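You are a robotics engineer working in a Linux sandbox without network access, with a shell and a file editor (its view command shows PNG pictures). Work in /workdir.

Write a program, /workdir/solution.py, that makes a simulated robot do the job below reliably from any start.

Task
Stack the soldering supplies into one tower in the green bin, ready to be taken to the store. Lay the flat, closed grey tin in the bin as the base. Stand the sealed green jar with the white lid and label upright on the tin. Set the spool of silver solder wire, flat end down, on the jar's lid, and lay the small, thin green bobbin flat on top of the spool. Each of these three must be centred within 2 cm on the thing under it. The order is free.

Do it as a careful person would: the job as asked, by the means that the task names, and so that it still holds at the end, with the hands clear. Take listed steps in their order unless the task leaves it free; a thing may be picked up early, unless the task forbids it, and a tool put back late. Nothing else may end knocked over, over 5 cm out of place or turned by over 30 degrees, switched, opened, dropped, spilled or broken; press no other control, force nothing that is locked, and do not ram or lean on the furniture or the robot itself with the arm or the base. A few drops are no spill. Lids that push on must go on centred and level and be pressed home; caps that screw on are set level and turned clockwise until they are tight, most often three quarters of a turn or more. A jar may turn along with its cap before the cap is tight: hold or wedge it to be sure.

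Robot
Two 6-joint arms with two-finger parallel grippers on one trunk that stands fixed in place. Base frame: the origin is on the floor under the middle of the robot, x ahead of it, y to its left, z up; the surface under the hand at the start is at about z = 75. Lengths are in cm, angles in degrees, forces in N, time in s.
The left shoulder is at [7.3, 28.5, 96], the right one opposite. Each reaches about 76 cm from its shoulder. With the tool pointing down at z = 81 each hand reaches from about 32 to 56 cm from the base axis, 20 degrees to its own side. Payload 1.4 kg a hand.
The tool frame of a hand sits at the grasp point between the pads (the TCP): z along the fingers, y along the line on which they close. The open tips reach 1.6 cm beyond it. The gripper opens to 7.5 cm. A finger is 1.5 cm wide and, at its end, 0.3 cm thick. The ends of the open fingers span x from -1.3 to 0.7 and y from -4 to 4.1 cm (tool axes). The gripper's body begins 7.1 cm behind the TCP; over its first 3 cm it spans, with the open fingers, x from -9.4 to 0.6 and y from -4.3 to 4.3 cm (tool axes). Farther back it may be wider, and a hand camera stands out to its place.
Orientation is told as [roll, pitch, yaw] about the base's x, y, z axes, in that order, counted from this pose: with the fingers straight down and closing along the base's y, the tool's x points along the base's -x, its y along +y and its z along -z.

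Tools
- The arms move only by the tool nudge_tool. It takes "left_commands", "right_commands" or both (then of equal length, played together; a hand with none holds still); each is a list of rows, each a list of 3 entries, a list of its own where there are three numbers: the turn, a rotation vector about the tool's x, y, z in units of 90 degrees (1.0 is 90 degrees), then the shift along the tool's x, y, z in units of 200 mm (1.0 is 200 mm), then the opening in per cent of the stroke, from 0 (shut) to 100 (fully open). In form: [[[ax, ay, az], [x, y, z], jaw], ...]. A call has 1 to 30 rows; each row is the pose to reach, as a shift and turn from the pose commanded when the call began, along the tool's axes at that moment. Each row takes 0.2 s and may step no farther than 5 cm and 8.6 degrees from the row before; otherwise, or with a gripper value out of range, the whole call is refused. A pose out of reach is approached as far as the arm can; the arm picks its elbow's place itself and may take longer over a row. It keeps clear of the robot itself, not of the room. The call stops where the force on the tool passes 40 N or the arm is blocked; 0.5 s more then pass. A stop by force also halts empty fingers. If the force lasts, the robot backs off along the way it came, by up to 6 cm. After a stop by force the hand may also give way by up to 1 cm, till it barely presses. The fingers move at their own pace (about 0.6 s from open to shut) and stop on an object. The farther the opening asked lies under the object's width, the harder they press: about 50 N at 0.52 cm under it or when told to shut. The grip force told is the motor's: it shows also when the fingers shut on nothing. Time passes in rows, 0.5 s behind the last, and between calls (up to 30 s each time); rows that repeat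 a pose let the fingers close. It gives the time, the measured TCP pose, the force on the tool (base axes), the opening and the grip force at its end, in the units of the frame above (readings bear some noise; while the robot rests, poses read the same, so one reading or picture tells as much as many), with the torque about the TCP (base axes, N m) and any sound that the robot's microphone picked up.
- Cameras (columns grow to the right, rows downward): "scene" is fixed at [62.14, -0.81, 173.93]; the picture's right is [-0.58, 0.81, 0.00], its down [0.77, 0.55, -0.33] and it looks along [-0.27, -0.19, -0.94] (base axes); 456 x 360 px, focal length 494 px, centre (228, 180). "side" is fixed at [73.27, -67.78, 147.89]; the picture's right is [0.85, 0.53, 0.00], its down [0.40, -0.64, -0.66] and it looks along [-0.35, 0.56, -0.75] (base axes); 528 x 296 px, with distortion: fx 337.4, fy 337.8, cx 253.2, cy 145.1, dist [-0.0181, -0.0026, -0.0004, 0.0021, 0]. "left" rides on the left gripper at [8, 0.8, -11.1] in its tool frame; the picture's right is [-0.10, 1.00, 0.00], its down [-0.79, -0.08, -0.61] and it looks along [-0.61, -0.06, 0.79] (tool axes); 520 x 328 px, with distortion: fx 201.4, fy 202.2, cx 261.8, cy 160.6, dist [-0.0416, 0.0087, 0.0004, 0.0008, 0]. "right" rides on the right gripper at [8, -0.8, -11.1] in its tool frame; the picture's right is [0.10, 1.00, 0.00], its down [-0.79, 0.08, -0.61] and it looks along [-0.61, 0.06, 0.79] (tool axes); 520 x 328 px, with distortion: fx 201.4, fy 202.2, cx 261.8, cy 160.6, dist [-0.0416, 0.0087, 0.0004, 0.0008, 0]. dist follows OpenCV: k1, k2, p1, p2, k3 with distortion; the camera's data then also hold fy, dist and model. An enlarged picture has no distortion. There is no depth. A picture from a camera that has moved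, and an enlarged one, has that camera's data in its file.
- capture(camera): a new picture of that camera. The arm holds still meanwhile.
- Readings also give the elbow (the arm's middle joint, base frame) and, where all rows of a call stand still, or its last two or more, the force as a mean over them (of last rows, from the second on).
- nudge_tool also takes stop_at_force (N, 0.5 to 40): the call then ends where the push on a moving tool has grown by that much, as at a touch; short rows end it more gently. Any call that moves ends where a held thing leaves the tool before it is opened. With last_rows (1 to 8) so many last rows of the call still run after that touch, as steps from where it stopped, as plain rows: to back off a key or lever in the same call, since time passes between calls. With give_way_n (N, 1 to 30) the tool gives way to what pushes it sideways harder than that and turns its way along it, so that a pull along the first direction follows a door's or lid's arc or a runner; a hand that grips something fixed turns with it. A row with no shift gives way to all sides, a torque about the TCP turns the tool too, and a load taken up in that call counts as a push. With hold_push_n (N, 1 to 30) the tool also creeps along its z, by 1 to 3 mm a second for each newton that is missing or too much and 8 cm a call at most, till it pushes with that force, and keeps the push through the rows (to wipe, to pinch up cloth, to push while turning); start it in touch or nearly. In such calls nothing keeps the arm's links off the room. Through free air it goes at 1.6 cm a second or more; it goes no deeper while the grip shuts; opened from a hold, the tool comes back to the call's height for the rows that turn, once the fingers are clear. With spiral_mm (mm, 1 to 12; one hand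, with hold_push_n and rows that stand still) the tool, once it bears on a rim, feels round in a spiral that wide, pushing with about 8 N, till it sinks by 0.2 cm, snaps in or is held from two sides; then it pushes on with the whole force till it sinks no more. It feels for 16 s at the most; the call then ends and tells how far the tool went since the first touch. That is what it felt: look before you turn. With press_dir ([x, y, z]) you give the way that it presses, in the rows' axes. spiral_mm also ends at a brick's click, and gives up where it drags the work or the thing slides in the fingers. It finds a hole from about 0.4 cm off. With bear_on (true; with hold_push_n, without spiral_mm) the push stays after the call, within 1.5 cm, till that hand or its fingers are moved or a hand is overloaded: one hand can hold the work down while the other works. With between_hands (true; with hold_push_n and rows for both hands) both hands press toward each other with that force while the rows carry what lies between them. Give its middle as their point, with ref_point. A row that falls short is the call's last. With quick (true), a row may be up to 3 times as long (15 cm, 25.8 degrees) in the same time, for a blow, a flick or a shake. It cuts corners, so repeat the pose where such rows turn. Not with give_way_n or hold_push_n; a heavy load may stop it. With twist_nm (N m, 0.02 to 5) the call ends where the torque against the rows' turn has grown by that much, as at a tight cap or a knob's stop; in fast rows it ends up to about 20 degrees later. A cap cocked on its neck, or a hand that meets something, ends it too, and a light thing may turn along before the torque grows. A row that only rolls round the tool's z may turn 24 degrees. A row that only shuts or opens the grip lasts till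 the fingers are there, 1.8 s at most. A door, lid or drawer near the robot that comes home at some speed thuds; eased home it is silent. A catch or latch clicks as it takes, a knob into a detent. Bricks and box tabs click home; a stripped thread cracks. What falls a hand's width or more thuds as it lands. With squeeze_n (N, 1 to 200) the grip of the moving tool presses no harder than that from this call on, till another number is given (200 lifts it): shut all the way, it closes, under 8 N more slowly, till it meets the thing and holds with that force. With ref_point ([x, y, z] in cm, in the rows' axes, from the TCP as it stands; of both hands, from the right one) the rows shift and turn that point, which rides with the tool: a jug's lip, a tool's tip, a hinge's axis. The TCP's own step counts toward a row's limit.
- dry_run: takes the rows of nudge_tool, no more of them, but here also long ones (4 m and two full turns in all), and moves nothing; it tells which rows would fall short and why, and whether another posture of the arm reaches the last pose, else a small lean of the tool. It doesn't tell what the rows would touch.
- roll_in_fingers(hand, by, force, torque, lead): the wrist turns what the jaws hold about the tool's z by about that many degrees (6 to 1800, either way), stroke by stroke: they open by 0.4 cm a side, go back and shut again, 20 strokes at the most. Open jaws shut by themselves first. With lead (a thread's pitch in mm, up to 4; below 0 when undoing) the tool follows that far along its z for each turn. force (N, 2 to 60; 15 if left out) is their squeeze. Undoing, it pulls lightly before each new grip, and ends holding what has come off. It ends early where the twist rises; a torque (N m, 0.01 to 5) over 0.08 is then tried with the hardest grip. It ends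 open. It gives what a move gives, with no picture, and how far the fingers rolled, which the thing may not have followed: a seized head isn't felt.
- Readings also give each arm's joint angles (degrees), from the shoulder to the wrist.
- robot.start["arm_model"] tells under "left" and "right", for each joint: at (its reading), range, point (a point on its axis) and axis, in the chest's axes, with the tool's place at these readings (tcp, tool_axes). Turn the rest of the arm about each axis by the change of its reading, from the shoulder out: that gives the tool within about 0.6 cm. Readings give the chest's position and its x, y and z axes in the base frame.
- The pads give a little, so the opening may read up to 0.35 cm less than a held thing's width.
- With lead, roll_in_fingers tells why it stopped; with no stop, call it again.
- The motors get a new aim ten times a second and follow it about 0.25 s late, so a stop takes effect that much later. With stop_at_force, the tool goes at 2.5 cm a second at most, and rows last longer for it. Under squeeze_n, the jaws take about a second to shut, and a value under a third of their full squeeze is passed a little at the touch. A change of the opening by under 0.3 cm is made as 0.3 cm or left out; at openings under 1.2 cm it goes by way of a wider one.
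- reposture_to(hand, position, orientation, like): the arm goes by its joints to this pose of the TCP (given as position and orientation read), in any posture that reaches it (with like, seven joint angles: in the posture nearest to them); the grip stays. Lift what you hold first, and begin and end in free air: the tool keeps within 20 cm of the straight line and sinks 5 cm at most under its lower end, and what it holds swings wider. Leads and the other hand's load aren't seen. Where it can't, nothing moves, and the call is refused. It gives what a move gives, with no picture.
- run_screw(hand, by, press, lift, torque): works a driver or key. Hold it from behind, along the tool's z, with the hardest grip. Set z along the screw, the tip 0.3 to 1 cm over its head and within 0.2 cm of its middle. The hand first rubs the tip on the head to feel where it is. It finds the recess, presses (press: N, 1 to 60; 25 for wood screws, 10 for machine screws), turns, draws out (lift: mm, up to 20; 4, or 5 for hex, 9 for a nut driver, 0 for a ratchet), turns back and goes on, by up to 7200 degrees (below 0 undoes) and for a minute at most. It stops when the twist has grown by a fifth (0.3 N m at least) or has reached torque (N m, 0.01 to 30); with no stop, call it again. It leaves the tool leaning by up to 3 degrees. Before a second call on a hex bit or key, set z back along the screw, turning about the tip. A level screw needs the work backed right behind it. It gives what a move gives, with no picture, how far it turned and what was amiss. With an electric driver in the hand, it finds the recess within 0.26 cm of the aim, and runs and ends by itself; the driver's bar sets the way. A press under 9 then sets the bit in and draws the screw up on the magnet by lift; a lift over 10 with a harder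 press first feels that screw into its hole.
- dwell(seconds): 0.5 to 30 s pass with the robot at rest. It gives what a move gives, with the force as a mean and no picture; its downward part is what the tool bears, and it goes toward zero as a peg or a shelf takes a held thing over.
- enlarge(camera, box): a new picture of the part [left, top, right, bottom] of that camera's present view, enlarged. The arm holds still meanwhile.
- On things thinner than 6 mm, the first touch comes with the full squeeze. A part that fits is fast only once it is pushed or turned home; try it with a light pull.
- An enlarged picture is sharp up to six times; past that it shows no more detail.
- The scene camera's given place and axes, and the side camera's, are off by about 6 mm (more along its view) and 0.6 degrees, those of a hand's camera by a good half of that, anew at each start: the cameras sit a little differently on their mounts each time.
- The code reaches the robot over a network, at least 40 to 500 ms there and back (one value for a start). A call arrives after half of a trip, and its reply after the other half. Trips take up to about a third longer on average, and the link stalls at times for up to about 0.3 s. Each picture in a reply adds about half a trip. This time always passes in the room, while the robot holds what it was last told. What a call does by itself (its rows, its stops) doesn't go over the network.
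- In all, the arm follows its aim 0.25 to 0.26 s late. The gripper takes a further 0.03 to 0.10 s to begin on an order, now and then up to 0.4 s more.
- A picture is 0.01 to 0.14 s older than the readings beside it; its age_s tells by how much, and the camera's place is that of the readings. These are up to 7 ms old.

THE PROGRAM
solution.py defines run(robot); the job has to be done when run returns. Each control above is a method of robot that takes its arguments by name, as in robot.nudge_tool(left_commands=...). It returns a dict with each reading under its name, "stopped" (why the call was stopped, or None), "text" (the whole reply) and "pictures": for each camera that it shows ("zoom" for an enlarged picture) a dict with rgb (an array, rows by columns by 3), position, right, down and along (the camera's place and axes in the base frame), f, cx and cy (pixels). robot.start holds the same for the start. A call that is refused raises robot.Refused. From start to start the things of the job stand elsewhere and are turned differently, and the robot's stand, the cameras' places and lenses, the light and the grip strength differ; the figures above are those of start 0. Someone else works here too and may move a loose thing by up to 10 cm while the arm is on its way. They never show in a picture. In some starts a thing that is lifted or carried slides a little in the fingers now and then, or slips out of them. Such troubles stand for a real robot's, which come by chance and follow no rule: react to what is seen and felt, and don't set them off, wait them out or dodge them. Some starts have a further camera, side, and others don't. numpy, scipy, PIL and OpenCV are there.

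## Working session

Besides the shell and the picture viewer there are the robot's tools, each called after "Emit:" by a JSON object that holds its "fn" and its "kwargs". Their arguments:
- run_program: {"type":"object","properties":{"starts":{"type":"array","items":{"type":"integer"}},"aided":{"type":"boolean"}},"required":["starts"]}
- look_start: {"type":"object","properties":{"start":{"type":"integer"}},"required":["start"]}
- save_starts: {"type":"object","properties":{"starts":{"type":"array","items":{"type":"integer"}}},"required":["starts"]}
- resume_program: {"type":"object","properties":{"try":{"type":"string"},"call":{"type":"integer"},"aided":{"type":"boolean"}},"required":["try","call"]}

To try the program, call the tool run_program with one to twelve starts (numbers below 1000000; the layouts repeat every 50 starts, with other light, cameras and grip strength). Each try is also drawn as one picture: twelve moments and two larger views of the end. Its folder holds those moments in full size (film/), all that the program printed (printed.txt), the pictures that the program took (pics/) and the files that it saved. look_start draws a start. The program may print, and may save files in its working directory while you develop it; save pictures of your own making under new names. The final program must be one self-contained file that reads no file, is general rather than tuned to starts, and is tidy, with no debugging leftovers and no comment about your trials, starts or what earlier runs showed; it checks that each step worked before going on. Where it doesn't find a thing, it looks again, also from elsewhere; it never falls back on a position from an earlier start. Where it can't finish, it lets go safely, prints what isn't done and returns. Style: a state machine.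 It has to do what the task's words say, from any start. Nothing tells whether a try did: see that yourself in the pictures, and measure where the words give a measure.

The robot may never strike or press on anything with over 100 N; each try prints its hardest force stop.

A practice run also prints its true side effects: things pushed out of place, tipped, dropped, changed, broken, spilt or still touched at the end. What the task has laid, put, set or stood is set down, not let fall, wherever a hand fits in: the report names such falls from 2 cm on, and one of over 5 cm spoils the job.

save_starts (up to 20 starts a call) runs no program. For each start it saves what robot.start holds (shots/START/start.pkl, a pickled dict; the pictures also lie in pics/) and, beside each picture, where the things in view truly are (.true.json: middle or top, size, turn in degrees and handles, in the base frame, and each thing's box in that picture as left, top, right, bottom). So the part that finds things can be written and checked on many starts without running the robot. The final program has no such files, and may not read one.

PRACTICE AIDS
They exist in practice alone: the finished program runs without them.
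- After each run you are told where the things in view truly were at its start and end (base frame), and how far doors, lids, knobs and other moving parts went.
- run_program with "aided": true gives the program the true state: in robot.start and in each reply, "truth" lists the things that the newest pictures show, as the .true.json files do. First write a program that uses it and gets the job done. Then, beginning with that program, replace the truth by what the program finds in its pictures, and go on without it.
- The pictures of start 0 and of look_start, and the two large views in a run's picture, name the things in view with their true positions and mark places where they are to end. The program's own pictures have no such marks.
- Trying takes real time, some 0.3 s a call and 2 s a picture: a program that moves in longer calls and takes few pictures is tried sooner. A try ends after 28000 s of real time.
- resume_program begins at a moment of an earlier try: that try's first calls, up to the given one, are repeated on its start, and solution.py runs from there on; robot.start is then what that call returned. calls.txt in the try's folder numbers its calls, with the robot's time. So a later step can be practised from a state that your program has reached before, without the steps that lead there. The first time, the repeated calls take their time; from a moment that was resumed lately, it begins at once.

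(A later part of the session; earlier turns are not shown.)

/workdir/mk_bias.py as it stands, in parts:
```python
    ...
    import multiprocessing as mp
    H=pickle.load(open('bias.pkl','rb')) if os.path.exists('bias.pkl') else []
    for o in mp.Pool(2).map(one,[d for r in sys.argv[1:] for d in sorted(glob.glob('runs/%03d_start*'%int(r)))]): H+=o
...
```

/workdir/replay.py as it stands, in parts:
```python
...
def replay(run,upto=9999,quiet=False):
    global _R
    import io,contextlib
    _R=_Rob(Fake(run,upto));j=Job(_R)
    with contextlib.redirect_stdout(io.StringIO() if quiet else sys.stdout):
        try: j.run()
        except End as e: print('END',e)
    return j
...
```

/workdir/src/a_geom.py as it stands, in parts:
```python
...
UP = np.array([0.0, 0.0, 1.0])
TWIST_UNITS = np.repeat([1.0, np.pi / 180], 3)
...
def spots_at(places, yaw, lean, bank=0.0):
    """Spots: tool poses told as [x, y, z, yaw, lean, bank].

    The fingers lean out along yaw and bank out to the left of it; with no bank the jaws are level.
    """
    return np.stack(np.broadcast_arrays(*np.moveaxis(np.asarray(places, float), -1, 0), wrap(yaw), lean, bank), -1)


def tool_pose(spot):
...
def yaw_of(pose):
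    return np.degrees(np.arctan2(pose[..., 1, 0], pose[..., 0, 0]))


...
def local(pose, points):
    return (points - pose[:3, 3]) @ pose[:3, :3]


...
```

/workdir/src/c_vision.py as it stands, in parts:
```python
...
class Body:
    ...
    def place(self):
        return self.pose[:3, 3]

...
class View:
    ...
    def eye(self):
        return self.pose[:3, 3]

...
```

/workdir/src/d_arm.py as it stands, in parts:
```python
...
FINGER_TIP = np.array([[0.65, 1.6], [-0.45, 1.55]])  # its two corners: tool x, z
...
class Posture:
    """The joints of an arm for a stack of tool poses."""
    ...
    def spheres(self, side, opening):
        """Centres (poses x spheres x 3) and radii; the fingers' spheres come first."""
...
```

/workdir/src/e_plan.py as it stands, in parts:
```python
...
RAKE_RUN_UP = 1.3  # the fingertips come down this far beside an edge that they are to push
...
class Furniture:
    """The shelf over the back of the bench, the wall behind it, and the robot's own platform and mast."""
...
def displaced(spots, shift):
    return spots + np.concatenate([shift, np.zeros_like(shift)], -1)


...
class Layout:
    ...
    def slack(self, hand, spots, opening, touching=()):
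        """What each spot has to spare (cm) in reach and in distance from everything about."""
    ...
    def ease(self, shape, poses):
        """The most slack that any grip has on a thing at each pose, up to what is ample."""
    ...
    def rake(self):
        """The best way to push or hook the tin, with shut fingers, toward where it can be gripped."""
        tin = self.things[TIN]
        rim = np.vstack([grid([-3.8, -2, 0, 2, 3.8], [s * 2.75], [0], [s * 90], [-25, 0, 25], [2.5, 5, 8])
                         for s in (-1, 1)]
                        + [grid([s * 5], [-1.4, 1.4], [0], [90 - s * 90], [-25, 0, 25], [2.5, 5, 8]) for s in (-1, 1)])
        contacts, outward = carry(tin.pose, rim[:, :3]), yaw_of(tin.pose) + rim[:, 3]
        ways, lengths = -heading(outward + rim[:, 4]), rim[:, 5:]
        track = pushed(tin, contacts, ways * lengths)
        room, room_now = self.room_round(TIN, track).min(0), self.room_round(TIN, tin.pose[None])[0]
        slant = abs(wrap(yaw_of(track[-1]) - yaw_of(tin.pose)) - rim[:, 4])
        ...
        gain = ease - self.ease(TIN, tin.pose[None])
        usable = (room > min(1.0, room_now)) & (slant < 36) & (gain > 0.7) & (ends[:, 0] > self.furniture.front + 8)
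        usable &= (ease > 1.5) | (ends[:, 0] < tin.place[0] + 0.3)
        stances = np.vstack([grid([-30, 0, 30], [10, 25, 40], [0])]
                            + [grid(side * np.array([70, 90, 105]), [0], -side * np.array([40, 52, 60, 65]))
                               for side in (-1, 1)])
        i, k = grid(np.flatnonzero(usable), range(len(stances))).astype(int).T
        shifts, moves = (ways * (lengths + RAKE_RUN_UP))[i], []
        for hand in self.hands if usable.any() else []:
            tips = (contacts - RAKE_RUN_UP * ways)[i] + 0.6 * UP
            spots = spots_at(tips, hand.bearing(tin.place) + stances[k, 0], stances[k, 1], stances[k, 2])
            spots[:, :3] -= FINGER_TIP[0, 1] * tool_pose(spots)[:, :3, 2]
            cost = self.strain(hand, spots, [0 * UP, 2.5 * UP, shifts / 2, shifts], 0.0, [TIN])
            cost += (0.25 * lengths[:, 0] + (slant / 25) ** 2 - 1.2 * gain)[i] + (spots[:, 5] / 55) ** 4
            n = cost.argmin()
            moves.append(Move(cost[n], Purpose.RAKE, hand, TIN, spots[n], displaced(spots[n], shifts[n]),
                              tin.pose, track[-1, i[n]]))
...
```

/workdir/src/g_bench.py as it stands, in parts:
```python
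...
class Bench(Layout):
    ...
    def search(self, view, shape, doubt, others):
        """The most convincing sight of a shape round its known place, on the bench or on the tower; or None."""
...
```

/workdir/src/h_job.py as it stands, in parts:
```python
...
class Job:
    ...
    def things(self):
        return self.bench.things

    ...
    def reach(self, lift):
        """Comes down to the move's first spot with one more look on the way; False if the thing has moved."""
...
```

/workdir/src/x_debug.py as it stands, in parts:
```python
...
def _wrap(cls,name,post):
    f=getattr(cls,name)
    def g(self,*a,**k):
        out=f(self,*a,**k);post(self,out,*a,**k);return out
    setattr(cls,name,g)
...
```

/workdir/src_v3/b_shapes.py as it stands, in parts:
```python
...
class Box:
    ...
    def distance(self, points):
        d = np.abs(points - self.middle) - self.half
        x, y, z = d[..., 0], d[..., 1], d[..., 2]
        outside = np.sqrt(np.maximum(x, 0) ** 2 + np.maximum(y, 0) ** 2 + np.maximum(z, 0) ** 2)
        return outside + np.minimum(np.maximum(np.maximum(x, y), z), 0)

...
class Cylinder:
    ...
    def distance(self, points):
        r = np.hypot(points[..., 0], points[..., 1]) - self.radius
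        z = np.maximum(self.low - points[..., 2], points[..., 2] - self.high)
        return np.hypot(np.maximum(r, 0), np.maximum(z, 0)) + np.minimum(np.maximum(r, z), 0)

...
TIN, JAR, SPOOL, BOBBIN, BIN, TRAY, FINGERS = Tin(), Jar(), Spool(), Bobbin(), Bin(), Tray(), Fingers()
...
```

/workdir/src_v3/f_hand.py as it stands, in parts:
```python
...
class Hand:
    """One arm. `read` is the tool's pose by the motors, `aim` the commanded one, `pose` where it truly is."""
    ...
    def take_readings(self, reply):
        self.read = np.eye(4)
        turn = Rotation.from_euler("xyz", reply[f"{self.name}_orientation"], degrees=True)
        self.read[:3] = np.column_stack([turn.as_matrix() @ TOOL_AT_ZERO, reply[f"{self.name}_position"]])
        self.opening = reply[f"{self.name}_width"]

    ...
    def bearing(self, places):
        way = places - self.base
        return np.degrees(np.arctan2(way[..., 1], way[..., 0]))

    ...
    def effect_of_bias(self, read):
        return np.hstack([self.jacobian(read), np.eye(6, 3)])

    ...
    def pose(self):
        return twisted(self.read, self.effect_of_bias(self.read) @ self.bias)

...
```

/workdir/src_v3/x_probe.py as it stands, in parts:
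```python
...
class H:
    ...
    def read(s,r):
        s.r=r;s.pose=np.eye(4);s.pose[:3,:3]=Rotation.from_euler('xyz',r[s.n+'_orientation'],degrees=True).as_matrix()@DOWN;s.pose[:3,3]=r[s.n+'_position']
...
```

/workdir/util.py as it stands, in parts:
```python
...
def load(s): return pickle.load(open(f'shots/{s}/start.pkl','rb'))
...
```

```bash
cd /workdir && grep TEXT runs/025_start21461/debug.txt | cut -c150-520; grep TEXT runs/025_start20705/debug.txt | cut -c150-520 | head -1; cat replay.py; cat dev.py | head -40; grep -h TEXT runs/*/debug.txt | sed -E 's/.*\]\] \/ //' | sed -E 's/[0-9]+(\.[0-9]+)?/N/g' | cut -c1-200 | sort | uniq -c | sort -rn | head -20
```

```text
 0.0], [0.0, 0.0, 1.0]]
 0.0], [0.0, 0.0, 1.0]]
 0.0], [0.0, 0.0, 1.0]]
"""replay.py RUN [upto]: feeds logged replies to the current code"""
import sys,os; os.environ["OPENBLAS_NUM_THREADS"]="1"
import glob,pickle
from util import tile,rundir
exec(''.join(open(f).read() for f in sorted(glob.glob('/workdir/src/[a-w]_*.py'))+['/workdir/src/x_debug.py']))
class End(BaseException): pass
class Fake:
    replay=True
    class Refused(Exception): pass
    def __init__(s,run,upto=9999):
        s.log,s.obs=pickle.load(open(rundir(run)+'/log.pkl','rb'));s.start=s.log[0][2];s.i=0;s.upto=upto
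    def __getattr__(s,k):
        def f(**kw):
            s.i+=1
            if s.i>=len(s.log) or s.i>s.upto or s.log[s.i][0]!=k: raise End(s.i,k)
            return s.log[s.i][2]
        return f
def replay(run,upto=9999,quiet=False):
    global _R
    import io,contextlib
    _R=_Rob(Fake(run,upto));j=Job(_R)
    with contextlib.redirect_stdout(io.StringIO() if quiet else sys.stdout):
        try: j.run()
        except End as e: print('END',e)
    return j
if __name__=='__main__': replay(sys.argv[1],*map(int,sys.argv[2:]))
import os; os.environ["OPENBLAS_NUM_THREADS"]="1"
import time
from util import *
np.set_printoptions(precision=2,suppress=True,linewidth=170)
exec(''.join(open(f).read() for f in sorted(glob.glob('/workdir/src/[a-w]_*.py'))))
NAMES={TIN:'desiccant tin',JAR:'cold paste jar',SPOOL:'solder spool',BOBBIN:'solder wick bobbin',BIN:'green pass bin'}
def tposes(T):
    if isinstance(T,list): T={t['name']:t for t in T}
    out={}
    for s,n in NAMES.items():
        if s is BIN:
            t=T.get(n) or T.get(n+' 901')
            if t: out[s]=upright([*t.get('centre',t.get('top'))[:2],75],t['yaw']+90)
        elif n in T: out[s]=upright([*T[n]['centre'][:2],T[n]['foot_top_z'][0]],T[n]['yaw'])
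    return out
def draw(view,rgb,bodies,k=2,text=''):
    im=cv2.resize(rgb[:,:,::-1],None,fx=k,fy=k,interpolation=cv2.INTER_CUBIC)
    m=cv2.resize(view.clear,None,fx=k,fy=k)<0.5; im[m]=im[m]*0.7+np.array([70,0,0])
    for b in bodies:
        e=view.visible_edges(b,bodies)
        if len(e):
            for p in view.project(e[:,:3]): cv2.circle(im,tuple((((p+.5)*k-.5)*16).astype(int)),16,(0,0,255),-1,cv2.LINE_AA,4)
    cv2.putText(im,text,(5,22),0,0.7,(255,0,255),2)
    return im
     35    TEXT left joints allow a turn about the tool's z of: [N, -N] / chest position: [-N, N, N] / chest axes: [[N, N, N], [N, N, N], [N, N, N]]
     16 stopped in row N (left hand): the held thing left the tool; the commanded pose is now the measured one
      8 stopped in row N (right hand): the held thing left the tool; the commanded pose is now the measured one
      3    TEXT left joints allow a turn about the tool's z of: [N, -N] / chest position: [N, -N, N] / chest axes: [[N, N, N], [N, N, N], [N, N, N]]
      3    TEXT eft joints allow a turn about the tool's z of: [N, -N] / chest position: [N, -N, N] / chest axes: [[N, N, N], [N, N, N], [N, N, N]]
      1 stops so far: N / stopped in row N (right hand): the arm was blocked; the commanded pose is now the measured
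      1 heard: thud, thud / stopped in row N (left hand): the held thing left the tool; the commanded pose is now the measured one
      1    TEXT right hand out of reach, approached as far as the arm can: row N (row N: the arm can't take that pose from this posture; short by N cm and N degrees) / right joints allow a turn about the tool
      1    TEXT ght hand out of reach, approached as far as the arm can: row N (row N: the arm can't take that pose from this posture; short by N cm and N degrees) / right joints allow a turn about the tool's
      1    TEXT ft joints allow a turn about the tool's z of: [N, -N] / chest position: [-N, N, N] / chest axes: [[N, N, N], [N, N, N], [N, N, N]]
      1    TEXT  / right hand out of reach, approached as far as the arm can: row N (row N: the arm can't take that pose from this posture; short by N cm and N degrees) / right joints allow a turn about the t
      1    TEXT  / left joints allow a turn about the tool's z of: [N, -N] / chest position: [-N, -N, N] / chest axes: [[N, N, N], [N, N, N], [N, N, N]]
```

```bash
cd /workdir && grep -n "tin" runs/025_start20705/debug.txt | sed -E 's/ +/ /g' | sed -E 's/look .*(tin[^|]*).*/look \1/' | cut -c1-120 | head -60
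```

```text
4: #4 look tin m0.91 s1.0 e-0.3,-2.2
6: #6 look tin m0.90 s1.0 e-0.4,-2.8
9: #9 look tin m0.96 s1.0 e-0.4,-2.6
10:[survey -> CHOOSE] t=22 cpu=3 front 25.5 bob[45.5 -6.1 75. ] spo[43.9 12.3 75. ] tra[65. 36.1 75. ] jar[54. 1. 75.] b
14: #11 look tin? m0.90 s0.2 e-0.4,-2.6
39: #34 look tin m0.92 s1.0 e-0.3,-2.6
42: #37 look tin m0.91 s1.0 e-0.3,-2.6
53: #48 look tin m0.90 s1.0 e-0.3,-2.6
59: #51 look tin m0.83 s1.0 e-0.3,-2.5
62: #54 look tin m0.83 s1.0 e-0.2,-2.5
73: #65 look tin m0.85 s1.0 e-0.2,-2.4
78: #67 look tin m0.85 s1.0 e-0.4,-2.4
81: #70 look tin m0.91 s0.7 e-0.4,-2.3
93: #81 look tin m0.90 s1.0 e-0.4,-2.3
98: #83 look tin m0.80 s1.0 e-0.3,-2.1
101: #86 look tin m0.83 s0.9 e-0.4,-2.3
112: #97 look tin m0.85 s1.0 e-0.4,-2.2
117: #99 look tin m0.79 s1.0 e-0.5,-2.2
120: #102 look tin m0.86 s0.6 e-0.5,-2.2
132: #113 look tin m0.85 s1.0 e-0.4,-2.0
137: #115 look tin m0.78 s1.0 e-0.5,-2.1
140: #118 look tin m0.82 s0.8 e-0.5,-2.2
151: #129 look tin m0.84 s1.0 e-0.5,-2.1
156: #131 look tin m0.81 s1.0 e-0.5,-2.1
159: #134 look tin m0.88 s0.5 e-0.6,-2.1
171: #145 look tin m0.88 s1.0 e-0.6,-2.0
176: #147 look tin m0.76 s1.0 e-0.6,-2.0
179: #150 look tin m0.80 s0.9 e-0.6,-2.1
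190: #161 look tin m0.87 s1.0 e-0.6,-2.0
195: #163 look tin m0.80 s0.9 e-0.6,-2.0
198: #166 look tin m0.72 s0.3 e-0.7,-2.0
209: #177 look tin m0.91 s1.0 e-0.6,-1.9
211:right hand, tin: push it to where it can be gripped
215: #180 look tin m0.87 s0.6 e-0.6,-2.1
219: #184 look tin m1.00 s0.7 e-0.6,-2.0
226: #191 look tin m0.79 s0.4 e+0.5,-2.1
227:[check -> CHOOSE] t=354 cpu=42 tin[ 76. -31.5 75. ]
228:right hand, tin: push it to where it can be gripped
231: #193 look tin m0.95 s1.0 e-0.4,-1.9
233:right hand, tin: push it to where it can be gripped
236: #195 look tin m0.94 s1.0 e-0.3,-1.8
240: #199 look tin m1.00 s0.9 e-0.4,-2.0
247: #206 look tin m0.91 s0.9 e-0.3,-1.7
248:[check -> CHOOSE] t=383 cpu=49 tin[ 69.3 -38. 75. ]
249:right hand, tin: push it to where it can be gripped
252: #208 look tin m0.94 s1.0 e-0.3,-1.7
256: #212 look tin m0.96 s1.0 e-0.4,-1.8
263: #219 look tin m0.98 s1.0 e-0.4,-2.0
264:[check -> CHOOSE] t=408 cpu=54 tin[ 67.8 -41.6 75. ]
265:right hand, tin: set it on the tower
268: #221 look tin m0.89 s1.0 e-0.4,-2.1
271: #224 look tin m0.91 s1.0 e-0.3,-2.1
289: #245 look tin m0.95 s1.0 e-0.1,-2.0
290:[check -> CHOOSE] t=452 cpu=60 tin[58.2 4.4 75.4]
295: #248 look tin m0.97 s0.6 e+0.1,-1.9
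298: #251 look tin m0.86 s0.4 e+0.1,-1.9
305: #258 look tin m0.93 s0.9 e+0.1,-1.9 
308: #261 look tin m0.94 s0.8 e+0.1,-1.9 
316: #270 look tin? m0.81 s0.1 e+0.1,-2.0 
317:[check -> CHOOSE] t=494 cpu=61 tin[58.4 4.4 75.4] jar[58.3 4.7 76.8]
```

```bash
cd /workdir && cat > /tmp/q.py <<'E'
import pickle,glob,re,collections,numpy as np
np.set_printoptions(precision=1,suppress=True,linewidth=200)
log,_=pickle.load(open('runs/025_start21461/log.pkl','rb'))
print(log[123][2]['text'][:900]);print(len(log[123][1]['left_commands']))
print(log[124][2]['text'][:300])
for f in sorted(glob.glob('runs/0[12]*/debug.txt')):
    if 'TEXT' not in open(f).read(): continue
    try: log,_=pickle.load(open(f.replace('debug.txt','log.pkl'),'rb'))
    except Exception as e: continue
    for i,(k,kw,o) in enumerate(log):
        m=re.search(r'(left|right) hand out of reach[^\n]*',o['text'])
        if m:
            h=m.group(1);print(f[5:-10],i,m.group(0)[52:170],np.array(o[h+'_position']),np.array(o[h+'_orientation']),np.array(o[h+'_joint angles']).round(0))
E
python3 /tmp/q.py | cut -c1-260 | sed -E 's/ +/ /g'
```

```text
t: 198.1
left_position: [22.03, -5.79, 83.12]
left_orientation: [0.4, -25.9, -81.4]
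left_wrist_force: [-0.8, 1.6, 2.3]
left_moment: [0.01, -0.03, -0.03]
left_width: 6.47
left_finger_force: 0.1
left_joint angles: [64.6, 21.8, 0.0, 115.2, 18.0, 83.2, -15.2]
left_elbow: [11.11, 19.4, 120.52]
left hand out of reach, approached as far as the arm can: row 4 (row 4: the arm would meet the robot's body; short by 1.9 cm and 0.0 degrees)
right_position: [26.96, -48.93, 95.22]
right_orientation: [-0.1, -1.1, -35.4]
right_wrist_force: [-1.7, 3.5, -1.1]
right_moment: [-0.04, -0.05, -0.02]
right_width: 7.51
right_finger_force: 0.1
right_joint angles: [-41.2, 11.1, 0.0, 98.6, 69.3, 90.0, -5.8]
right_elbow: [11.31, -34.7, 121.89]
left joints allow a turn about the tool's z of: [0.0, -140.0]
chest position: [0.0, -0.0, 95.99]
chest axes: [[1.0, 0.0, 0.0], [0.0, 1.0, 0.0], [0.0, 0.0, 1.0]]
5
t: 199.1
left_position: [22.04, -5.79, 83.12]
left_orientation: [0.4, -25.9, -81.4]
left_wrist_force: [0.0, 0.8, 1.6]
left_moment: [0.07, -0.01, 0.01]
left_width: 6.47
left_finger_force: 0.1
left_joint angles: [64.6, 21.8, 0.0, 115.2, 18.0, 83.2, -15.2]
left_elbow: [11.11, 19.4, 120.52]
left hand ou
010_start0 106 m can: row 4 (row 4: the arm can't take that pose from this posture; short by 1.4 cm and 0.0 degrees) [ 57.3 -37.6 90.6] [ 0.2 -14.9 0.9] [-8. 66. 0. 18. 81. 87. -9.]
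012_start21 44 m can: row 3 (row 3: the arm can't take that pose from this posture; short by 0.4 cm and 0.0 degrees) [58.4 -8.1 84.4] [ 1.1 -23.6 52.3] [ 21. 75. 0. 17. 69. 77. -29.]
012_start35 44 m can: row 1 (row 1: the arm can't take that pose from this posture; short by 0.0 cm and 3.0 degrees) [ 56.1 -10.1 81.4] [ 0.6 -58.9 0.7] [ 27. 41. 0. 109. -26. 112. 14.]
014_start61 94 can: row 3 (row 3: the arm would meet the robot's body; short by 1.0 cm and 0.0 degrees) [22. -5.7 82.4] [ 2.5 -30.2 -97.3] [ 63. 21. 0. 120. 12. 76. -30.]
014_start61 95 can: row 2 (row 2: the arm would meet the robot's body; short by 0.6 cm and 0.0 degrees) [22. -5.7 82.2] [ 2.5 -30.2 -97.3] [ 63. 21. 0. 120. 12. 76. -30.]
014_start61 110 can: row 3 (row 3: the arm would meet the robot's body; short by 0.4 cm and 0.0 degrees) [22.7 -6.2 78.9] [ 6.5 -30.3 -159.2] [ 58. 37. 0. 102. 40. 59. -99.]
014_start61 111 can: row 2 (row 2: the arm would meet the robot's body; short by 0.6 cm and 0.0 degrees) [22.7 -6.2 78.9] [ 6.5 -30.3 -159.2] [ 58. 37. 0. 102. 40. 59. -99.]
014_start61 112 can: row 2 (row 2: the arm would meet the robot's body; short by 0.9 cm and 0.0 degrees) [22.7 -6.2 78.9] [ 6.5 -30.3 -159.2] [ 58. 37. 0. 102. 40. 59. -99.]
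014_start61 129 can: row 3 (row 3: the arm would meet the robot's body; short by 0.4 cm and 1.0 degrees) [22.4 -6. 78.8] [ 5.8 -30.5 -159.2] [ 58. 37. 0. 102. 41. 59. -99.]
014_start61 130 can: row 2 (row 2: the arm would meet the robot's body; short by 0.6 cm and 0.0 degrees) [22.4 -6. 78.8] [ 5.8 -30.5 -159.2] [ 58. 37. 0. 102. 41. 59. -99.]
014_start61 131 can: row 2 (row 2: the arm would meet the robot's body; short by 0.6 cm and 0.0 degrees) [22.4 -6. 78.8] [ 5.8 -30.5 -159.2] [ 58. 37. 0. 102. 41. 59. -99.]
014_start61 146 can: row 4 (row 4: the arm would meet the robot's body; short by 0.5 cm and 0.0 degrees) [22.5 -6.1 79.2] [ 6.5 -30.3 -159.7] [ 58. 36. 0. 102. 41. 59. -99.]
014_start61 148 can: row 2 (row 2: the arm would meet the robot's body; short by 0.5 cm and 0.0 degrees) [22.5 -6.1 79.2] [ 6.5 -30.3 -159.7] [ 58. 36. 0. 102. 41. 59. -99.]
014_start61 149 can: row 2 (row 2: the arm would meet the robot's body; short by 0.6 cm and 0.0 degrees) [22.5 -6.1 79.2] [ 6.5 -30.3 -159.7] [ 58. 36. 0. 102. 41. 59. -99.]
014_start61 150 can: row 2 (row 2: the arm would meet the robot's body; short by 0.7 cm and 0.0 degrees) [22.5 -6.1 79.2] [ 6.5 -30.3 -159.7] [ 58. 36. 0. 102. 41. 59. -99.]
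014_start61 167 can: row 2 (row 2: the arm would meet the robot's body; short by 0.5 cm and 0.0 degrees) [22.9 -6.6 79. ] [ 7.8 -29.8 -160.1] [ 58. 36. 0. 102. 39. 59. -99.]
014_start61 168 can: row 2 (row 2: the arm would meet the robot's body; short by 0.6 cm and 0.0 degrees) [22.9 -6.6 79. ] [ 7.8 -29.8 -160.1] [ 58. 36. 0. 102. 39. 59. -99.]
014_start61 169 can: row 2 (row 2: the arm would meet the robot's body; short by 0.8 cm and 0.0 degrees) [22.9 -6.6 79. ] [ 7.8 -29.8 -160.1] [ 58. 36. 0. 102. 39. 59. -99.]
014_start61 186 can: row 2 (row 2: the arm would meet the robot's body; short by 0.5 cm and 0.0 degrees) [22.4 -6. 79. ] [ 6.5 -30. -159.7] [ 58. 36. 0. 103. 40. 59. -99.]
014_start61 187 can: row 2 (row 2: the arm would meet the robot's body; short by 0.6 cm and 0.0 degrees) [22.4 -6. 79. ] [ 6.5 -30. -159.7] [ 58. 36. 0. 103. 40. 59. -99.]
014_start61 188 can: row 2 (row 2: the arm would meet the robot's body; short by 0.5 cm and 0.0 degrees) [22.4 -6. 79. ] [ 6.5 -30. -159.7] [ 58. 36. 0. 103. 40. 59. -99.]
014_start61 204 can: row 4 (row 4: the arm would meet the robot's body; short by 0.4 cm and 1.0 degrees) [22.8 -6.4 79.1] [ 8.1 -35.3 -146.3] [ 57. 33. 0. 110. 27. 55. -84.]
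014_start61 205 can: row 2 (row 2: the arm would meet the robot's body; short by 0.6 cm and 0.0 degrees) [22.8 -6.4 79.1] [ 8.1 -35.3 -146.3] [ 57. 33. 0. 110. 27. 55. -84.]
014_start61 206 can: row 2 (row 2: the arm would meet the robot's body; short by 0.7 cm and 0.0 degrees) [22.8 -6.4 79.1] [ 8.1 -35.3 -146.3] [ 57. 33. 0. 110. 27. 55. -84.]
014_start61 220 can: row 4 (row 4: the arm would meet the robot's body; short by 0.4 cm and 0.0 degrees) [22.6 -6.2 79.2] [ 6.8 -29.8 -159.6] [ 59. 36. 0. 102. 40. 60. -99.]
014_start61 222 can: row 2 (row 2: the arm would meet the robot's body; short by 0.5 cm and 0.0 degrees) [22.6 -6.2 79.2] [ 6.8 -29.8 -159.7] [ 59. 36. 0. 102. 40. 60. -99.]
014_start61 223 can: row 2 (row 2: the arm would meet the robot's body; short by 0.8 cm and 0.0 degrees) [22.6 -6.2 79.2] [ 6.8 -29.8 -159.7] [ 59. 36. 0. 102. 40. 60. -99.]
014_start61 224 can: row 2 (row 2: the arm would meet the robot's body; short by 0.5 cm and 0.0 degrees) [22.6 -6.2 79.2] [ 6.8 -29.8 -159.7] [ 59. 36. 0. 102. 40. 60. -99.]
014_start61 240 can: row 2 (row 2: the arm would meet the robot's body; short by 0.4 cm and 0.0 degrees) [22.7 -6.1 79.3] [ 7.7 -34.9 -146.1] [ 57. 32. 0. 110. 28. 56. -84.]
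014_start61 241 can: row 2 (row 2: the arm would meet the robot's body; short by 0.5 cm and 0.0 degrees) [22.7 -6.1 79.3] [ 7.7 -34.9 -146.1] [ 57. 32. 0. 110. 28. 56. -84.]
014_start61 242 can: row 1 (row 1: the arm would meet the robot's body; short by 0.3 cm and 0.0 degrees) [22.7 -6.1 79.3] [ 7.7 -34.9 -146.1] [ 57. 32. 0. 110. 28. 56. -84.]
014_start61 256 can: row 3 (row 3: the arm would meet the robot's body; short by 0.3 cm and 0.0 degrees) [22.7 -6.2 79.4] [ 7. -29.4 -160.1] [ 59. 36. 0. 102. 41. 60. -99.]
014_start61 258 can: row 2 (row 2: the arm would meet the robot's body; short by 0.5 cm and 0.0 degrees) [22.7 -6.2 79.4] [ 6.9 -29.4 -160.1] [ 59. 36. 0. 102. 41. 60. -99.]
014_start61 259 can: row 2 (row 2: the arm would meet the robot's body; short by 0.8 cm and 0.0 degrees) [22.7 -6.2 79.4] [ 6.9 -29.4 -160.1] [ 59. 36. 0. 102. 41. 60. -99.]
014_start61 260 can: row 2 (row 2: the arm would meet the robot's body; short by 0.6 cm and 0.0 degrees) [22.7 -6.2 79.4] [ 6.9 -29.4 -160.1] [ 59. 36. 0. 102. 41. 60. -99.]
014_start61 275 can: row 3 (row 3: the arm would meet the robot's body; short by 0.6 cm and 1.0 degrees) [22.2 -6.8 78.4] [ -0.3 -6.7 -66.7] [66. 43. 0. 91. 40. 90. -1.]
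014_start61 276 can: row 2 (row 2: the arm would meet the robot's body; short by 0.4 cm and 0.0 degrees) [22.2 -6.8 78.4] [ -0.3 -6.7 -66.7] [66. 43. 0. 91. 40. 90. -1.]
014_start61 277 can: row 3 (row 3: the arm would meet the robot's body; short by 0.5 cm and 0.0 degrees) [22.1 -6.5 77.3] [ -0.3 -6.2 -66.7] [66. 44. 0. 92. 38. 90. -1.]
018_start37 46 can: row 1 (row 1: the arm can't take that pose from this posture; short by 0.0 cm and 3.0 degrees) [56.4 19.7 80.7] [ -3.2 -57.2 8.7] [ 16. 38. 0. 116. -29. 108. 14.]
019_start77 56 can: row 5 (row 5: joint 4 at its end (1 is at the shoulder); short by 1.0 cm and 0.0 degrees) [32.2 19.7 87.6] [ -0.7 43.4 -72.1] [ 38. 47. 0. 84. 88. 112. -26.]
020_start70 32 can: row 8 (row 8: joint 4 at its end (1 is at the shoulder); short by 0.4 cm and 0.0 degrees) [35.6 18.7 88.9] [ 1.3 39.2 -76.2] [ 37. 47. 0. 77. 88. 114. -32.]
020_start85 151 m can: row 1 (row 1: the arm can't take that pose from this posture; short by 0.0 cm and 3.0 degrees) [ 55.9 -10.7 81. ] [ 0. -57.5 0.7] [ 27. 41. 0. 109. -24. 112. 15.]
025_start20705 78 can: row 1 (row 1: the arm can't take that pose from this posture; short by 0.0 cm and 3.0 degrees) [51.6 11.5 80.6] [ -3.7 -44.8 6.8] [ 27. 35. 0. 109. -6. 110. 24.]
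025_start20705 110 can: row 1 (row 1: the arm can't take that pose from this posture; short by 0.0 cm and 4.0 degrees) [51.6 10.5 80.6] [ -4. -45.2 7.4] [ 28. 36. 0. 108. -6. 111. 26.]
025_start20705 142 can: row 1 (row 1: the arm can't take that pose from this posture; short by 0.0 cm and 3.0 degrees) [51.9 13. 80.8] [ -3.6 -45.5 7.2] [ 25. 34. 0. 111. -8. 109. 23.]
025_start21461 123 can: row 4 (row 4: the arm would meet the robot's body; short by 1.9 cm and 0.0 degrees) [22. -5.8 83.1] [ 0.4 -25.9 -81.4] [ 65. 22. 0. 115. 18. 83. -15.]
025_start21461 124 can: row 2 (row 2: the arm would meet the robot's body; short by 0.7 cm and 0.0 degrees) [22. -5.8 83.1] [ 0.4 -25.9 -81.4] [ 65. 22. 0. 115. 18. 83. -15.]
```

```bash
cd /workdir && cat > /tmp/q.py <<'E'
from dev import *
import re
for f in ['014_start61','025_start21461']:
    log,_=pickle.load(open('runs/%s/log.pkl'%f,'rb'))
    class R: start=log[0][2]
    h=Hand(R,'left');last=None
    for i,(k,kw,o) in enumerate(log):
        if k!='nudge_tool': continue
        h.take_readings(o)
        c,r=h.spheres();g=Furniture(20).solids[3].distance(c)-r
        j=g.argmin();hit="robot's body" in o['text']
        if (hit or g[j]<2.2) and (last is None or abs(g[j]-last)>.05): print(f,i,hit,'gap %.2f'%g[j],j,c[j],r[j],'open',h.opening,local(h.read,c[j]));last=g[j]
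E
PYTHONPATH=. python3 /tmp/q.py | head -50; cat src/x_probe.py
```

```text
import pickle
np.set_printoptions(precision=2,suppress=True,linewidth=170)
DOWN=np.diag([-1.,1,-1])
class H:
    def __init__(s,robot,n):
        s.robot=robot;s.n=n;s.read(robot.start);s.cmd=s.pose.copy();s.jaw=100
    def read(s,r):
        s.r=r;s.pose=np.eye(4);s.pose[:3,:3]=Rotation.from_euler('xyz',r[s.n+'_orientation'],degrees=True).as_matrix()@DOWN;s.pose[:3,3]=r[s.n+'_position']
    def go(s,T,step=3,tag='',**k):
        d,a=gap_between(s.cmd,T);n=int(max(d/step,a/7))+1
        P=[blend(s.cmd,T,(i+1)/n) for i in range(n)]
        for j in range(0,n,30):
            rows=[]
            for p in P[j:j+30]:
                D=inverse(s.cmd)@p
                rows.append([(Rotation.from_matrix(D[:3,:3]).as_rotvec(degrees=True)/90).tolist(),(D[:3,3]/20).tolist(),s.jaw])
            s.read(s.robot.nudge_tool(**{s.n+'_commands':rows},**k));s.cmd=p
        r=s.r
        print(tag,'t',r['t'],'cmd',spot_of(T),'err',s.pose[:3,3]-T[:3,3],turn_between(T,s.pose),'F',r[s.n+'_wrist_force'],'w',r[s.n+'_width'],r[s.n+'_finger_force'],r['stopped'])
LOG=[]
def snap(robot,h,cam=None,box=None):
    cam=cam or h.n
    r=robot.capture(camera=cam) if box is None else robot.enlarge(camera=cam,box=box)
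    p=list(r['pictures'].values())[0]
    LOG.append(dict(cam=cam,pic=p,pose=h.pose,hand=h.n,q=h.r[h.n+'_joint angles'],w=h.r[h.n+'_width'],truth=r.get('truth')))
def zoom(robot,h,cam,X,rad):
    p=robot.start['pictures'][cam];d=X-p['position'];z=d@p['along']
    u,v,r=p['cx']+p['f']*(d@p['right'])/z,p['cy']+p['f']*(d@p['down'])/z,p['f']*rad/z
    H_,W=p['rgb'].shape[:2]
    snap(robot,h,cam,[int(max(0,u-r)),int(max(0,v-r)),int(min(W,u+r)),int(min(H_,v+r))])Traceback (most recent call last):
  File "/tmp/q.py", line 1, in <module>
    from dev import *
  File "/workdir/dev.py", line 3, in <module>
    from util import *
  File "/workdir/util.py", line 12, in <module>
    import cv2
ModuleNotFoundError: No module named 'cv2'
```

```bash
cd /workdir && cp /tmp/q.py t_q.py && python3 t_q.py | head -50
```

```text
014_start61 53 False gap 1.90 65 [19.88 25.24 86.9 ] 1.8 open 7.5 [  8.7    0.85 -12.  ]
014_start61 54 False gap 2.06 65 [20.06 24.99 86.27] 1.8 open 7.5 [  8.7    0.85 -12.  ]
014_start61 55 False gap 2.17 65 [20.17 24.93 86.26] 1.8 open 6.1 [  8.7    0.85 -12.  ]
014_start61 94 True gap 0.18 34 [17.67 -2.87 87.09] 1.4 open 6.5 [-0.4  -4.45 -5.4 ]
014_start61 97 False gap -0.34 34 [17.18 -2.86 86.9 ] 1.4 open 7.5 [-0.4  -4.95 -5.4 ]
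014_start61 98 False gap 1.50 23 [18.   -4.62 87.09] 0.4 open 7.5 [ 0.3  -4.05 -0.3 ]
014_start61 107 False gap 0.71 37 [16.88 -2.89 88.39] 1.3 open 6.48 [-7.9  -4.44 -5.6 ]
014_start61 108 False gap -0.21 37 [16.96 -2.96 87.29] 1.3 open 6.48 [-7.9  -4.44 -5.6 ]
014_start61 113 False gap 1.02 37 [18.32 -5.95 87.44] 1.3 open 0.0 [-7.9 -1.2 -5.6]
014_start61 115 False gap 0.53 37 [17.86 -4.98 87.28] 1.3 open 1.99 [-7.9 -2.2 -5.6]
014_start61 126 False gap 0.44 37 [16.87 -2.75 88.1 ] 1.3 open 6.5 [-7.9  -4.45 -5.6 ]
014_start61 127 False gap -0.40 37 [16.7  -2.79 87.24] 1.3 open 6.5 [-7.9  -4.45 -5.6 ]
014_start61 132 False gap 0.80 37 [18.01 -5.95 87.56] 1.3 open 0.0 [-7.9 -1.2 -5.6]
014_start61 134 False gap 0.43 37 [17.62 -5.04 87.49] 1.3 open 1.99 [-7.9  -2.19 -5.6 ]
014_start61 145 False gap 0.54 37 [16.9  -2.66 88.2 ] 1.3 open 6.5 [-7.9  -4.45 -5.6 ]
014_start61 146 True gap -0.12 37 [16.76 -2.86 87.53] 1.3 open 6.5 [-7.9  -4.45 -5.6 ]
014_start61 151 False gap 0.95 37 [18.07 -5.82 87.76] 1.3 open 0.0 [-7.9 -1.2 -5.6]
014_start61 153 False gap 0.59 37 [17.68 -4.92 87.67] 1.3 open 1.99 [-7.9 -2.2 -5.6]
014_start61 165 False gap -0.20 37 [16.98 -3.25 87.28] 1.3 open 6.48 [-7.9  -4.44 -5.6 ]
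014_start61 167 True gap -0.25 37 [16.98 -3.25 87.2 ] 1.3 open 6.48 [-7.9  -4.44 -5.6 ]
014_start61 170 False gap 0.92 37 [18.2  -6.15 87.47] 1.3 open 0.0 [-7.9 -1.2 -5.6]
014_start61 172 False gap 0.53 37 [17.82 -5.22 87.35] 1.3 open 1.99 [-7.9  -2.19 -5.6 ]
014_start61 183 False gap 0.46 37 [16.7  -2.75 88.19] 1.3 open 6.48 [-7.9  -4.44 -5.6 ]
014_start61 184 False gap -0.31 37 [16.66 -2.75 87.37] 1.3 open 6.48 [-7.9  -4.44 -5.6 ]
014_start61 189 False gap 0.86 37 [18.04 -5.85 87.63] 1.3 open 0.0 [-7.9 -1.2 -5.6]
014_start61 191 False gap 0.46 37 [17.63 -4.92 87.53] 1.3 open 1.99 [-7.9  -2.19 -5.6 ]
014_start61 201 False gap 1.06 36 [18.41 -2.81 87.33] 1.3 open 6.5 [-5.5  -4.45 -5.4 ]
014_start61 202 False gap 0.46 37 [17.05 -4.24 88.04] 1.3 open 6.5 [-7.9  -4.45 -5.6 ]
014_start61 204 True gap 0.06 37 [16.94 -4.09 87.65] 1.3 open 6.5 [-7.9  -4.45 -5.6 ]
014_start61 207 False gap 1.70 37 [18.89 -6.51 87.83] 1.3 open 0.0 [-7.9 -1.2 -5.6]
014_start61 209 False gap 1.07 37 [18.23 -5.76 87.72] 1.3 open 1.99 [-7.9 -2.2 -5.6]
014_start61 219 False gap 0.64 37 [16.8  -2.86 88.34] 1.3 open 6.5 [-7.9  -4.45 -5.6 ]
014_start61 220 True gap -0.20 37 [16.75 -2.96 87.45] 1.3 open 6.5 [-7.9  -4.45 -5.6 ]
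014_start61 225 False gap 0.82 37 [18.03 -5.84 87.57] 1.3 open 0.0 [-7.9 -1.2 -5.6]
014_start61 227 False gap 0.44 37 [17.63 -4.92 87.49] 1.3 open 1.99 [-7.9  -2.19 -5.6 ]
014_start61 237 False gap 1.02 36 [18.37 -2.79 87.34] 1.3 open 6.48 [-5.5  -4.44 -5.4 ]
014_start61 238 False gap 0.22 37 [16.76 -3.85 87.91] 1.3 open 6.48 [-7.9  -4.44 -5.6 ]
014_start61 243 False gap 1.61 37 [18.71 -6.29 87.98] 1.3 open 0.0 [-7.9 -1.2 -5.6]
014_start61 245 False gap 0.98 37 [18.03 -5.55 87.85] 1.3 open 1.99 [-7.9  -2.19 -5.6 ]
014_start61 255 False gap 0.65 37 [16.9  -2.72 88.32] 1.3 open 6.5 [-7.9  -4.45 -5.6 ]
014_start61 256 True gap 0.01 37 [16.79 -2.9  87.67] 1.3 open 6.5 [-7.9  -4.45 -5.6 ]
014_start61 262 False gap -0.11 37 [16.55 -2.43 87.64] 1.3 open 7.49 [-7.9  -4.94 -5.6 ]
014_start61 270 False gap 1.12 28 [17.84 -6.51 87.4 ] 0.75 open 6.48 [ 0.   -3.84 -2.4 ]
014_start61 272 False gap 0.45 34 [18.05 -8.1  85.15] 1.4 open 6.48 [-0.4  -4.44 -5.4 ]
014_start61 278 False gap 1.30 47 [19.2  -7.37 85.55] 1.7 open 4.26 [-0.6 -3.1 -8.4]
014_start61 279 False gap 2.03 34 [19.42 -7.92 87.68] 1.4 open 4.26 [-0.4  -3.33 -5.4 ]
025_start21461 123 True gap 0.45 31 [17.7  -5.   86.51] 1.05 open 6.47 [-0.2  -4.14 -3.7 ]
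025_start21461 126 False gap -0.07 31 [17.18 -5.06 86.36] 1.05 open 7.47 [-0.2  -4.63 -3.7 ]
025_start21461 127 False gap 1.46 23 [17.91 -6.2  87.22] 0.4 open 7.47 [ 0.3  -4.04 -0.3 ]
025_start21461 135 False gap 1.81 37 [17.91 -3.19 89.1 ] 1.3 open 6.47 [-7.9  -4.43 -5.6 ]
```

```bash
cd /workdir && cat > t_q.py <<'E'
import replay as R
from replay import *
j=replay('025_start20705',48,True)
B=j.bench
print({s.name:(b.place.round(1),round(float(yaw_of(b.pose)))) for s,b in B.things.items()},B.furniture.front,[h.base for h in j.hands])
pickle.dump(({s.name:b.pose for s,b in B.things.items()},B.furniture.front,[h.base for h in j.hands]),open('q.pkl','wb'))
self=B;hand=j.hands[1]
src=open('src/e_plan.py').read();a=src.index('        tin = self.things[TIN]');b=src.index('        for hand in self.hands if usable.any()')
import textwrap;exec(textwrap.dedent(src[a:b]))
print('ease now',self.ease(TIN,tin.pose[None]),'usable',usable.sum(),'gain',np.sort(gain)[-5:])
tips = (contacts - RAKE_RUN_UP * ways)[i] + 0.6 * UP
spots = spots_at(tips, hand.bearing(tin.place) + stances[k, 0], stances[k, 1], stances[k, 2])
spots[:, :3] -= FINGER_TIP[0, 1] * tool_pose(spots)[:, :3, 2]
sl=np.array([self.slack(hand,displaced(spots,s),0.0,[TIN]) for s in [0 * UP, 2.5 * UP, shifts / 2, shifts]])
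P=Posture(hand.base,tool_pose(spots))
for n in np.argsort(-sl.min(0))[:8]: print(sl[:,n],rim[i[n]],stances[k[n]],'gain %.1f stretch %.1f ang %.0f'%(gain[i[n]],P.stretch[n],P.spare_angle[n]))
E
python3 t_q.py
```

```text
Traceback (most recent call last):
  File "/workdir/t_q.py", line 3, in <module>
    j=replay('025_start20705',48,True)
  File "/workdir/replay.py", line 21, in replay
    _R=_Rob(Fake(run,upto));j=Job(_R)
            ~~~~^^^^^^^^^^
  File "/workdir/replay.py", line 11, in __init__
    s.log,s.obs=pickle.load(open(rundir(run)+'/log.pkl','rb'));s.start=s.log[0][2];s.i=0;s.upto=upto
                                 ~~~~~~^^^^^
  File "/workdir/util.py", line 32, in rundir
    a,_,b=str(r).partition('/');return glob.glob('/workdir/runs/%03d_start%s'%(int(a),b or '*'))[0]
                                                                               ~~~^^^
ValueError: invalid literal for int() with base 10: '025_start20705'
```

```bash
cd /workdir && sed -i "s#'025_start20705'#'25/20705'#" t_q.py && python3 t_q.py
```

```text
{'bobbin': (array([45.4, -6.1, 75. ]), -21), 'spool': (array([43.8, 12.4, 75. ]), 78), 'tray': (array([67.7, 38.4, 75. ]), -83), 'bin': (array([60.4,  5.5, 75. ]), 2), 'tin': (array([ 78.1, -23.8,  75. ]), -45), 'jar': (array([35.4, -0.4, 75. ]), 12)} 25.5 [array([ 7.19, 29.11, 96.42]), array([  3.92, -31.18,  95.82])]
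ease now [-17.42] usable 33 gain [14.4  14.8  16.34 16.65 17.52]
[-0.17  0.72 -0.17 -0.17] [-3.8   2.75  0.   90.    0.    2.5 ] [105.   0. -65.] gain 5.5 stretch 50.6 ang 24
[-0.17  0.64 -0.17 -0.17] [-3.8   2.75  0.   90.    0.    5.  ] [-105.    0.   65.] gain 10.2 stretch 50.7 ang 19
[-0.17  0.64 -0.17 -0.17] [-3.8   2.75  0.   90.    0.    8.  ] [-105.    0.   65.] gain 14.4 stretch 50.7 ang 19
[-0.17  0.72 -0.17 -0.17] [-3.8   2.75  0.   90.    0.    8.  ] [105.   0. -65.] gain 14.4 stretch 50.6 ang 24
[-0.17  0.89 -0.17 -0.17] [-3.8   2.75  0.   90.   25.    2.5 ] [-90.   0.  65.] gain 3.7 stretch 50.5 ang 27
[-0.17  1.24 -0.17 -0.17] [-3.8   2.75  0.   90.   25.    2.5 ] [-105.    0.   65.] gain 3.7 stretch 50.3 ang 19
[-0.17  1.32 -0.17 -0.17] [-3.8   2.75  0.   90.   25.    2.5 ] [105.   0. -65.] gain 3.7 stretch 50.2 ang 24
[-0.17  0.89 -0.17 -0.17] [-3.8   2.75  0.   90.   25.    5.  ] [-90.   0.  65.] gain 6.9 stretch 50.5 ang 27
```

```bash
cd /workdir && cat > t_bias.py <<'E'
import replay as R
from replay import *
import multiprocessing as mp
REC=[]
R._wrap(Hand,'correct',lambda s,o,t:REC.append((s.name,s.effect_of_bias(s.read),s.effect_of_bias(s.read)@s.bias,s.bias.copy())))
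def one(r):
    REC.clear()
    try: replay(r,9999,True)
    except Exception as e: print(r,repr(e))
    return r,list(REC)
if not os.path.exists('bias.pkl'):
    rs=['%d/%s'%(int(d[5:8]),d.split('start')[1]) for d in sorted(glob.glob('runs/018_*')+glob.glob('runs/022_*')+glob.glob('runs/025_*'))]
    pickle.dump(mp.Pool(2).map(one,rs,1),open('bias.pkl','wb'))
D=pickle.load(open('bias.pkl','rb'))
def ev(a2,q,sh):
    S0=np.diag(np.r_[np.radians([0.6, 0.6, 1.0, 2.0, 2.0, 2.0]), sh,sh,sh] ** 2);E=[];B=[]
    for r,rec in D:
        for n in ('left','right'):
            b=np.zeros(9);S=S0.copy()
            for k,(_,H,z,_b) in enumerate(x for x in rec if x[0]==n):
                if k>1: E.append((z-H@b)/TWIST_UNITS)
                b=b*a2**.5
                K=S@H.T@np.linalg.inv(H@S@H.T);b=b+K@(z-H@b);S=a2*(np.eye(9)-K@H)@S+q*S0;B.append(b[6:])
    E=np.array(E);B=np.array(B);e=np.linalg.norm(E[:,:3],axis=1)
    print(a2,q,sh,len(E),'pos mean %.3f p95 %.2f'%(e.mean(),np.percentile(e,95)),'rot %.3f'%np.linalg.norm(E[:,3:],axis=1).mean(),'shift mean',B.mean(0),'sd',B.std(0),'max',abs(B).max(0))
for a in [(1,.1,.8),(.9,.1,.8),(.8,.2,.8),(.95,.05,.8),(.9,.1,.5),(1,.1,.5),(.9,.1,.35)]: ev(*a)
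E
time python3 t_bias.py
```

```text
Traceback (most recent call last):
  File "/workdir/t_bias.py", line 26, in <module>
    for a in [(1,.1,.8),(.9,.1,.8),(.8,.2,.8),(.95,.05,.8),(.9,.1,.5),(1,.1,.5),(.9,.1,.35)]: ev(*a)
                                                                                              ~~^^^^
  File "/workdir/t_bias.py", line 17, in ev
    for r,rec in D:
        ^^^^^
ValueError: too many values to unpack (expected 2)

real	0m0.333s
user	0m0.297s
sys	0m0.024s
```

```bash
cd /workdir && sed -i "s/bias.pkl/bias2.pkl/g" t_bias.py && time python3 t_bias.py
```

```text
18/48 KeyError('left')
1 0.1 0.8 439 pos mean 0.187 p95 0.51 rot 0.342 shift mean [-0.17 -0.4   0.15] sd [1.24 0.72 0.29] max [3.44 1.95 0.98]
0.9 0.1 0.8 439 pos mean 0.188 p95 0.54 rot 0.341 shift mean [-0.19 -0.39  0.13] sd [1.2  0.71 0.24] max [3.38 1.82 0.72]
0.8 0.2 0.8 439 pos mean 0.193 p95 0.55 rot 0.341 shift mean [-0.2  -0.39  0.09] sd [1.18 0.7  0.22] max [3.32 1.73 0.59]
0.95 0.05 0.8 439 pos mean 0.186 p95 0.51 rot 0.342 shift mean [-0.18 -0.4   0.16] sd [1.23 0.72 0.27] max [3.42 2.01 0.85]
0.9 0.1 0.5 439 pos mean 0.190 p95 0.51 rot 0.341 shift mean [-0.17 -0.35  0.13] sd [1.17 0.64 0.22] max [3.3  1.63 0.89]
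1 0.1 0.5 439 pos mean 0.191 p95 0.50 rot 0.342 shift mean [-0.15 -0.38  0.15] sd [1.22 0.69 0.28] max [3.41 1.87 1.13]
0.9 0.1 0.35 439 pos mean 0.198 p95 0.54 rot 0.341 shift mean [-0.15 -0.32  0.13] sd [1.12 0.59 0.21] max [3.2  1.46 0.98]
real	1m54.808s
user	3m11.272s
sys	0m2.232s
```

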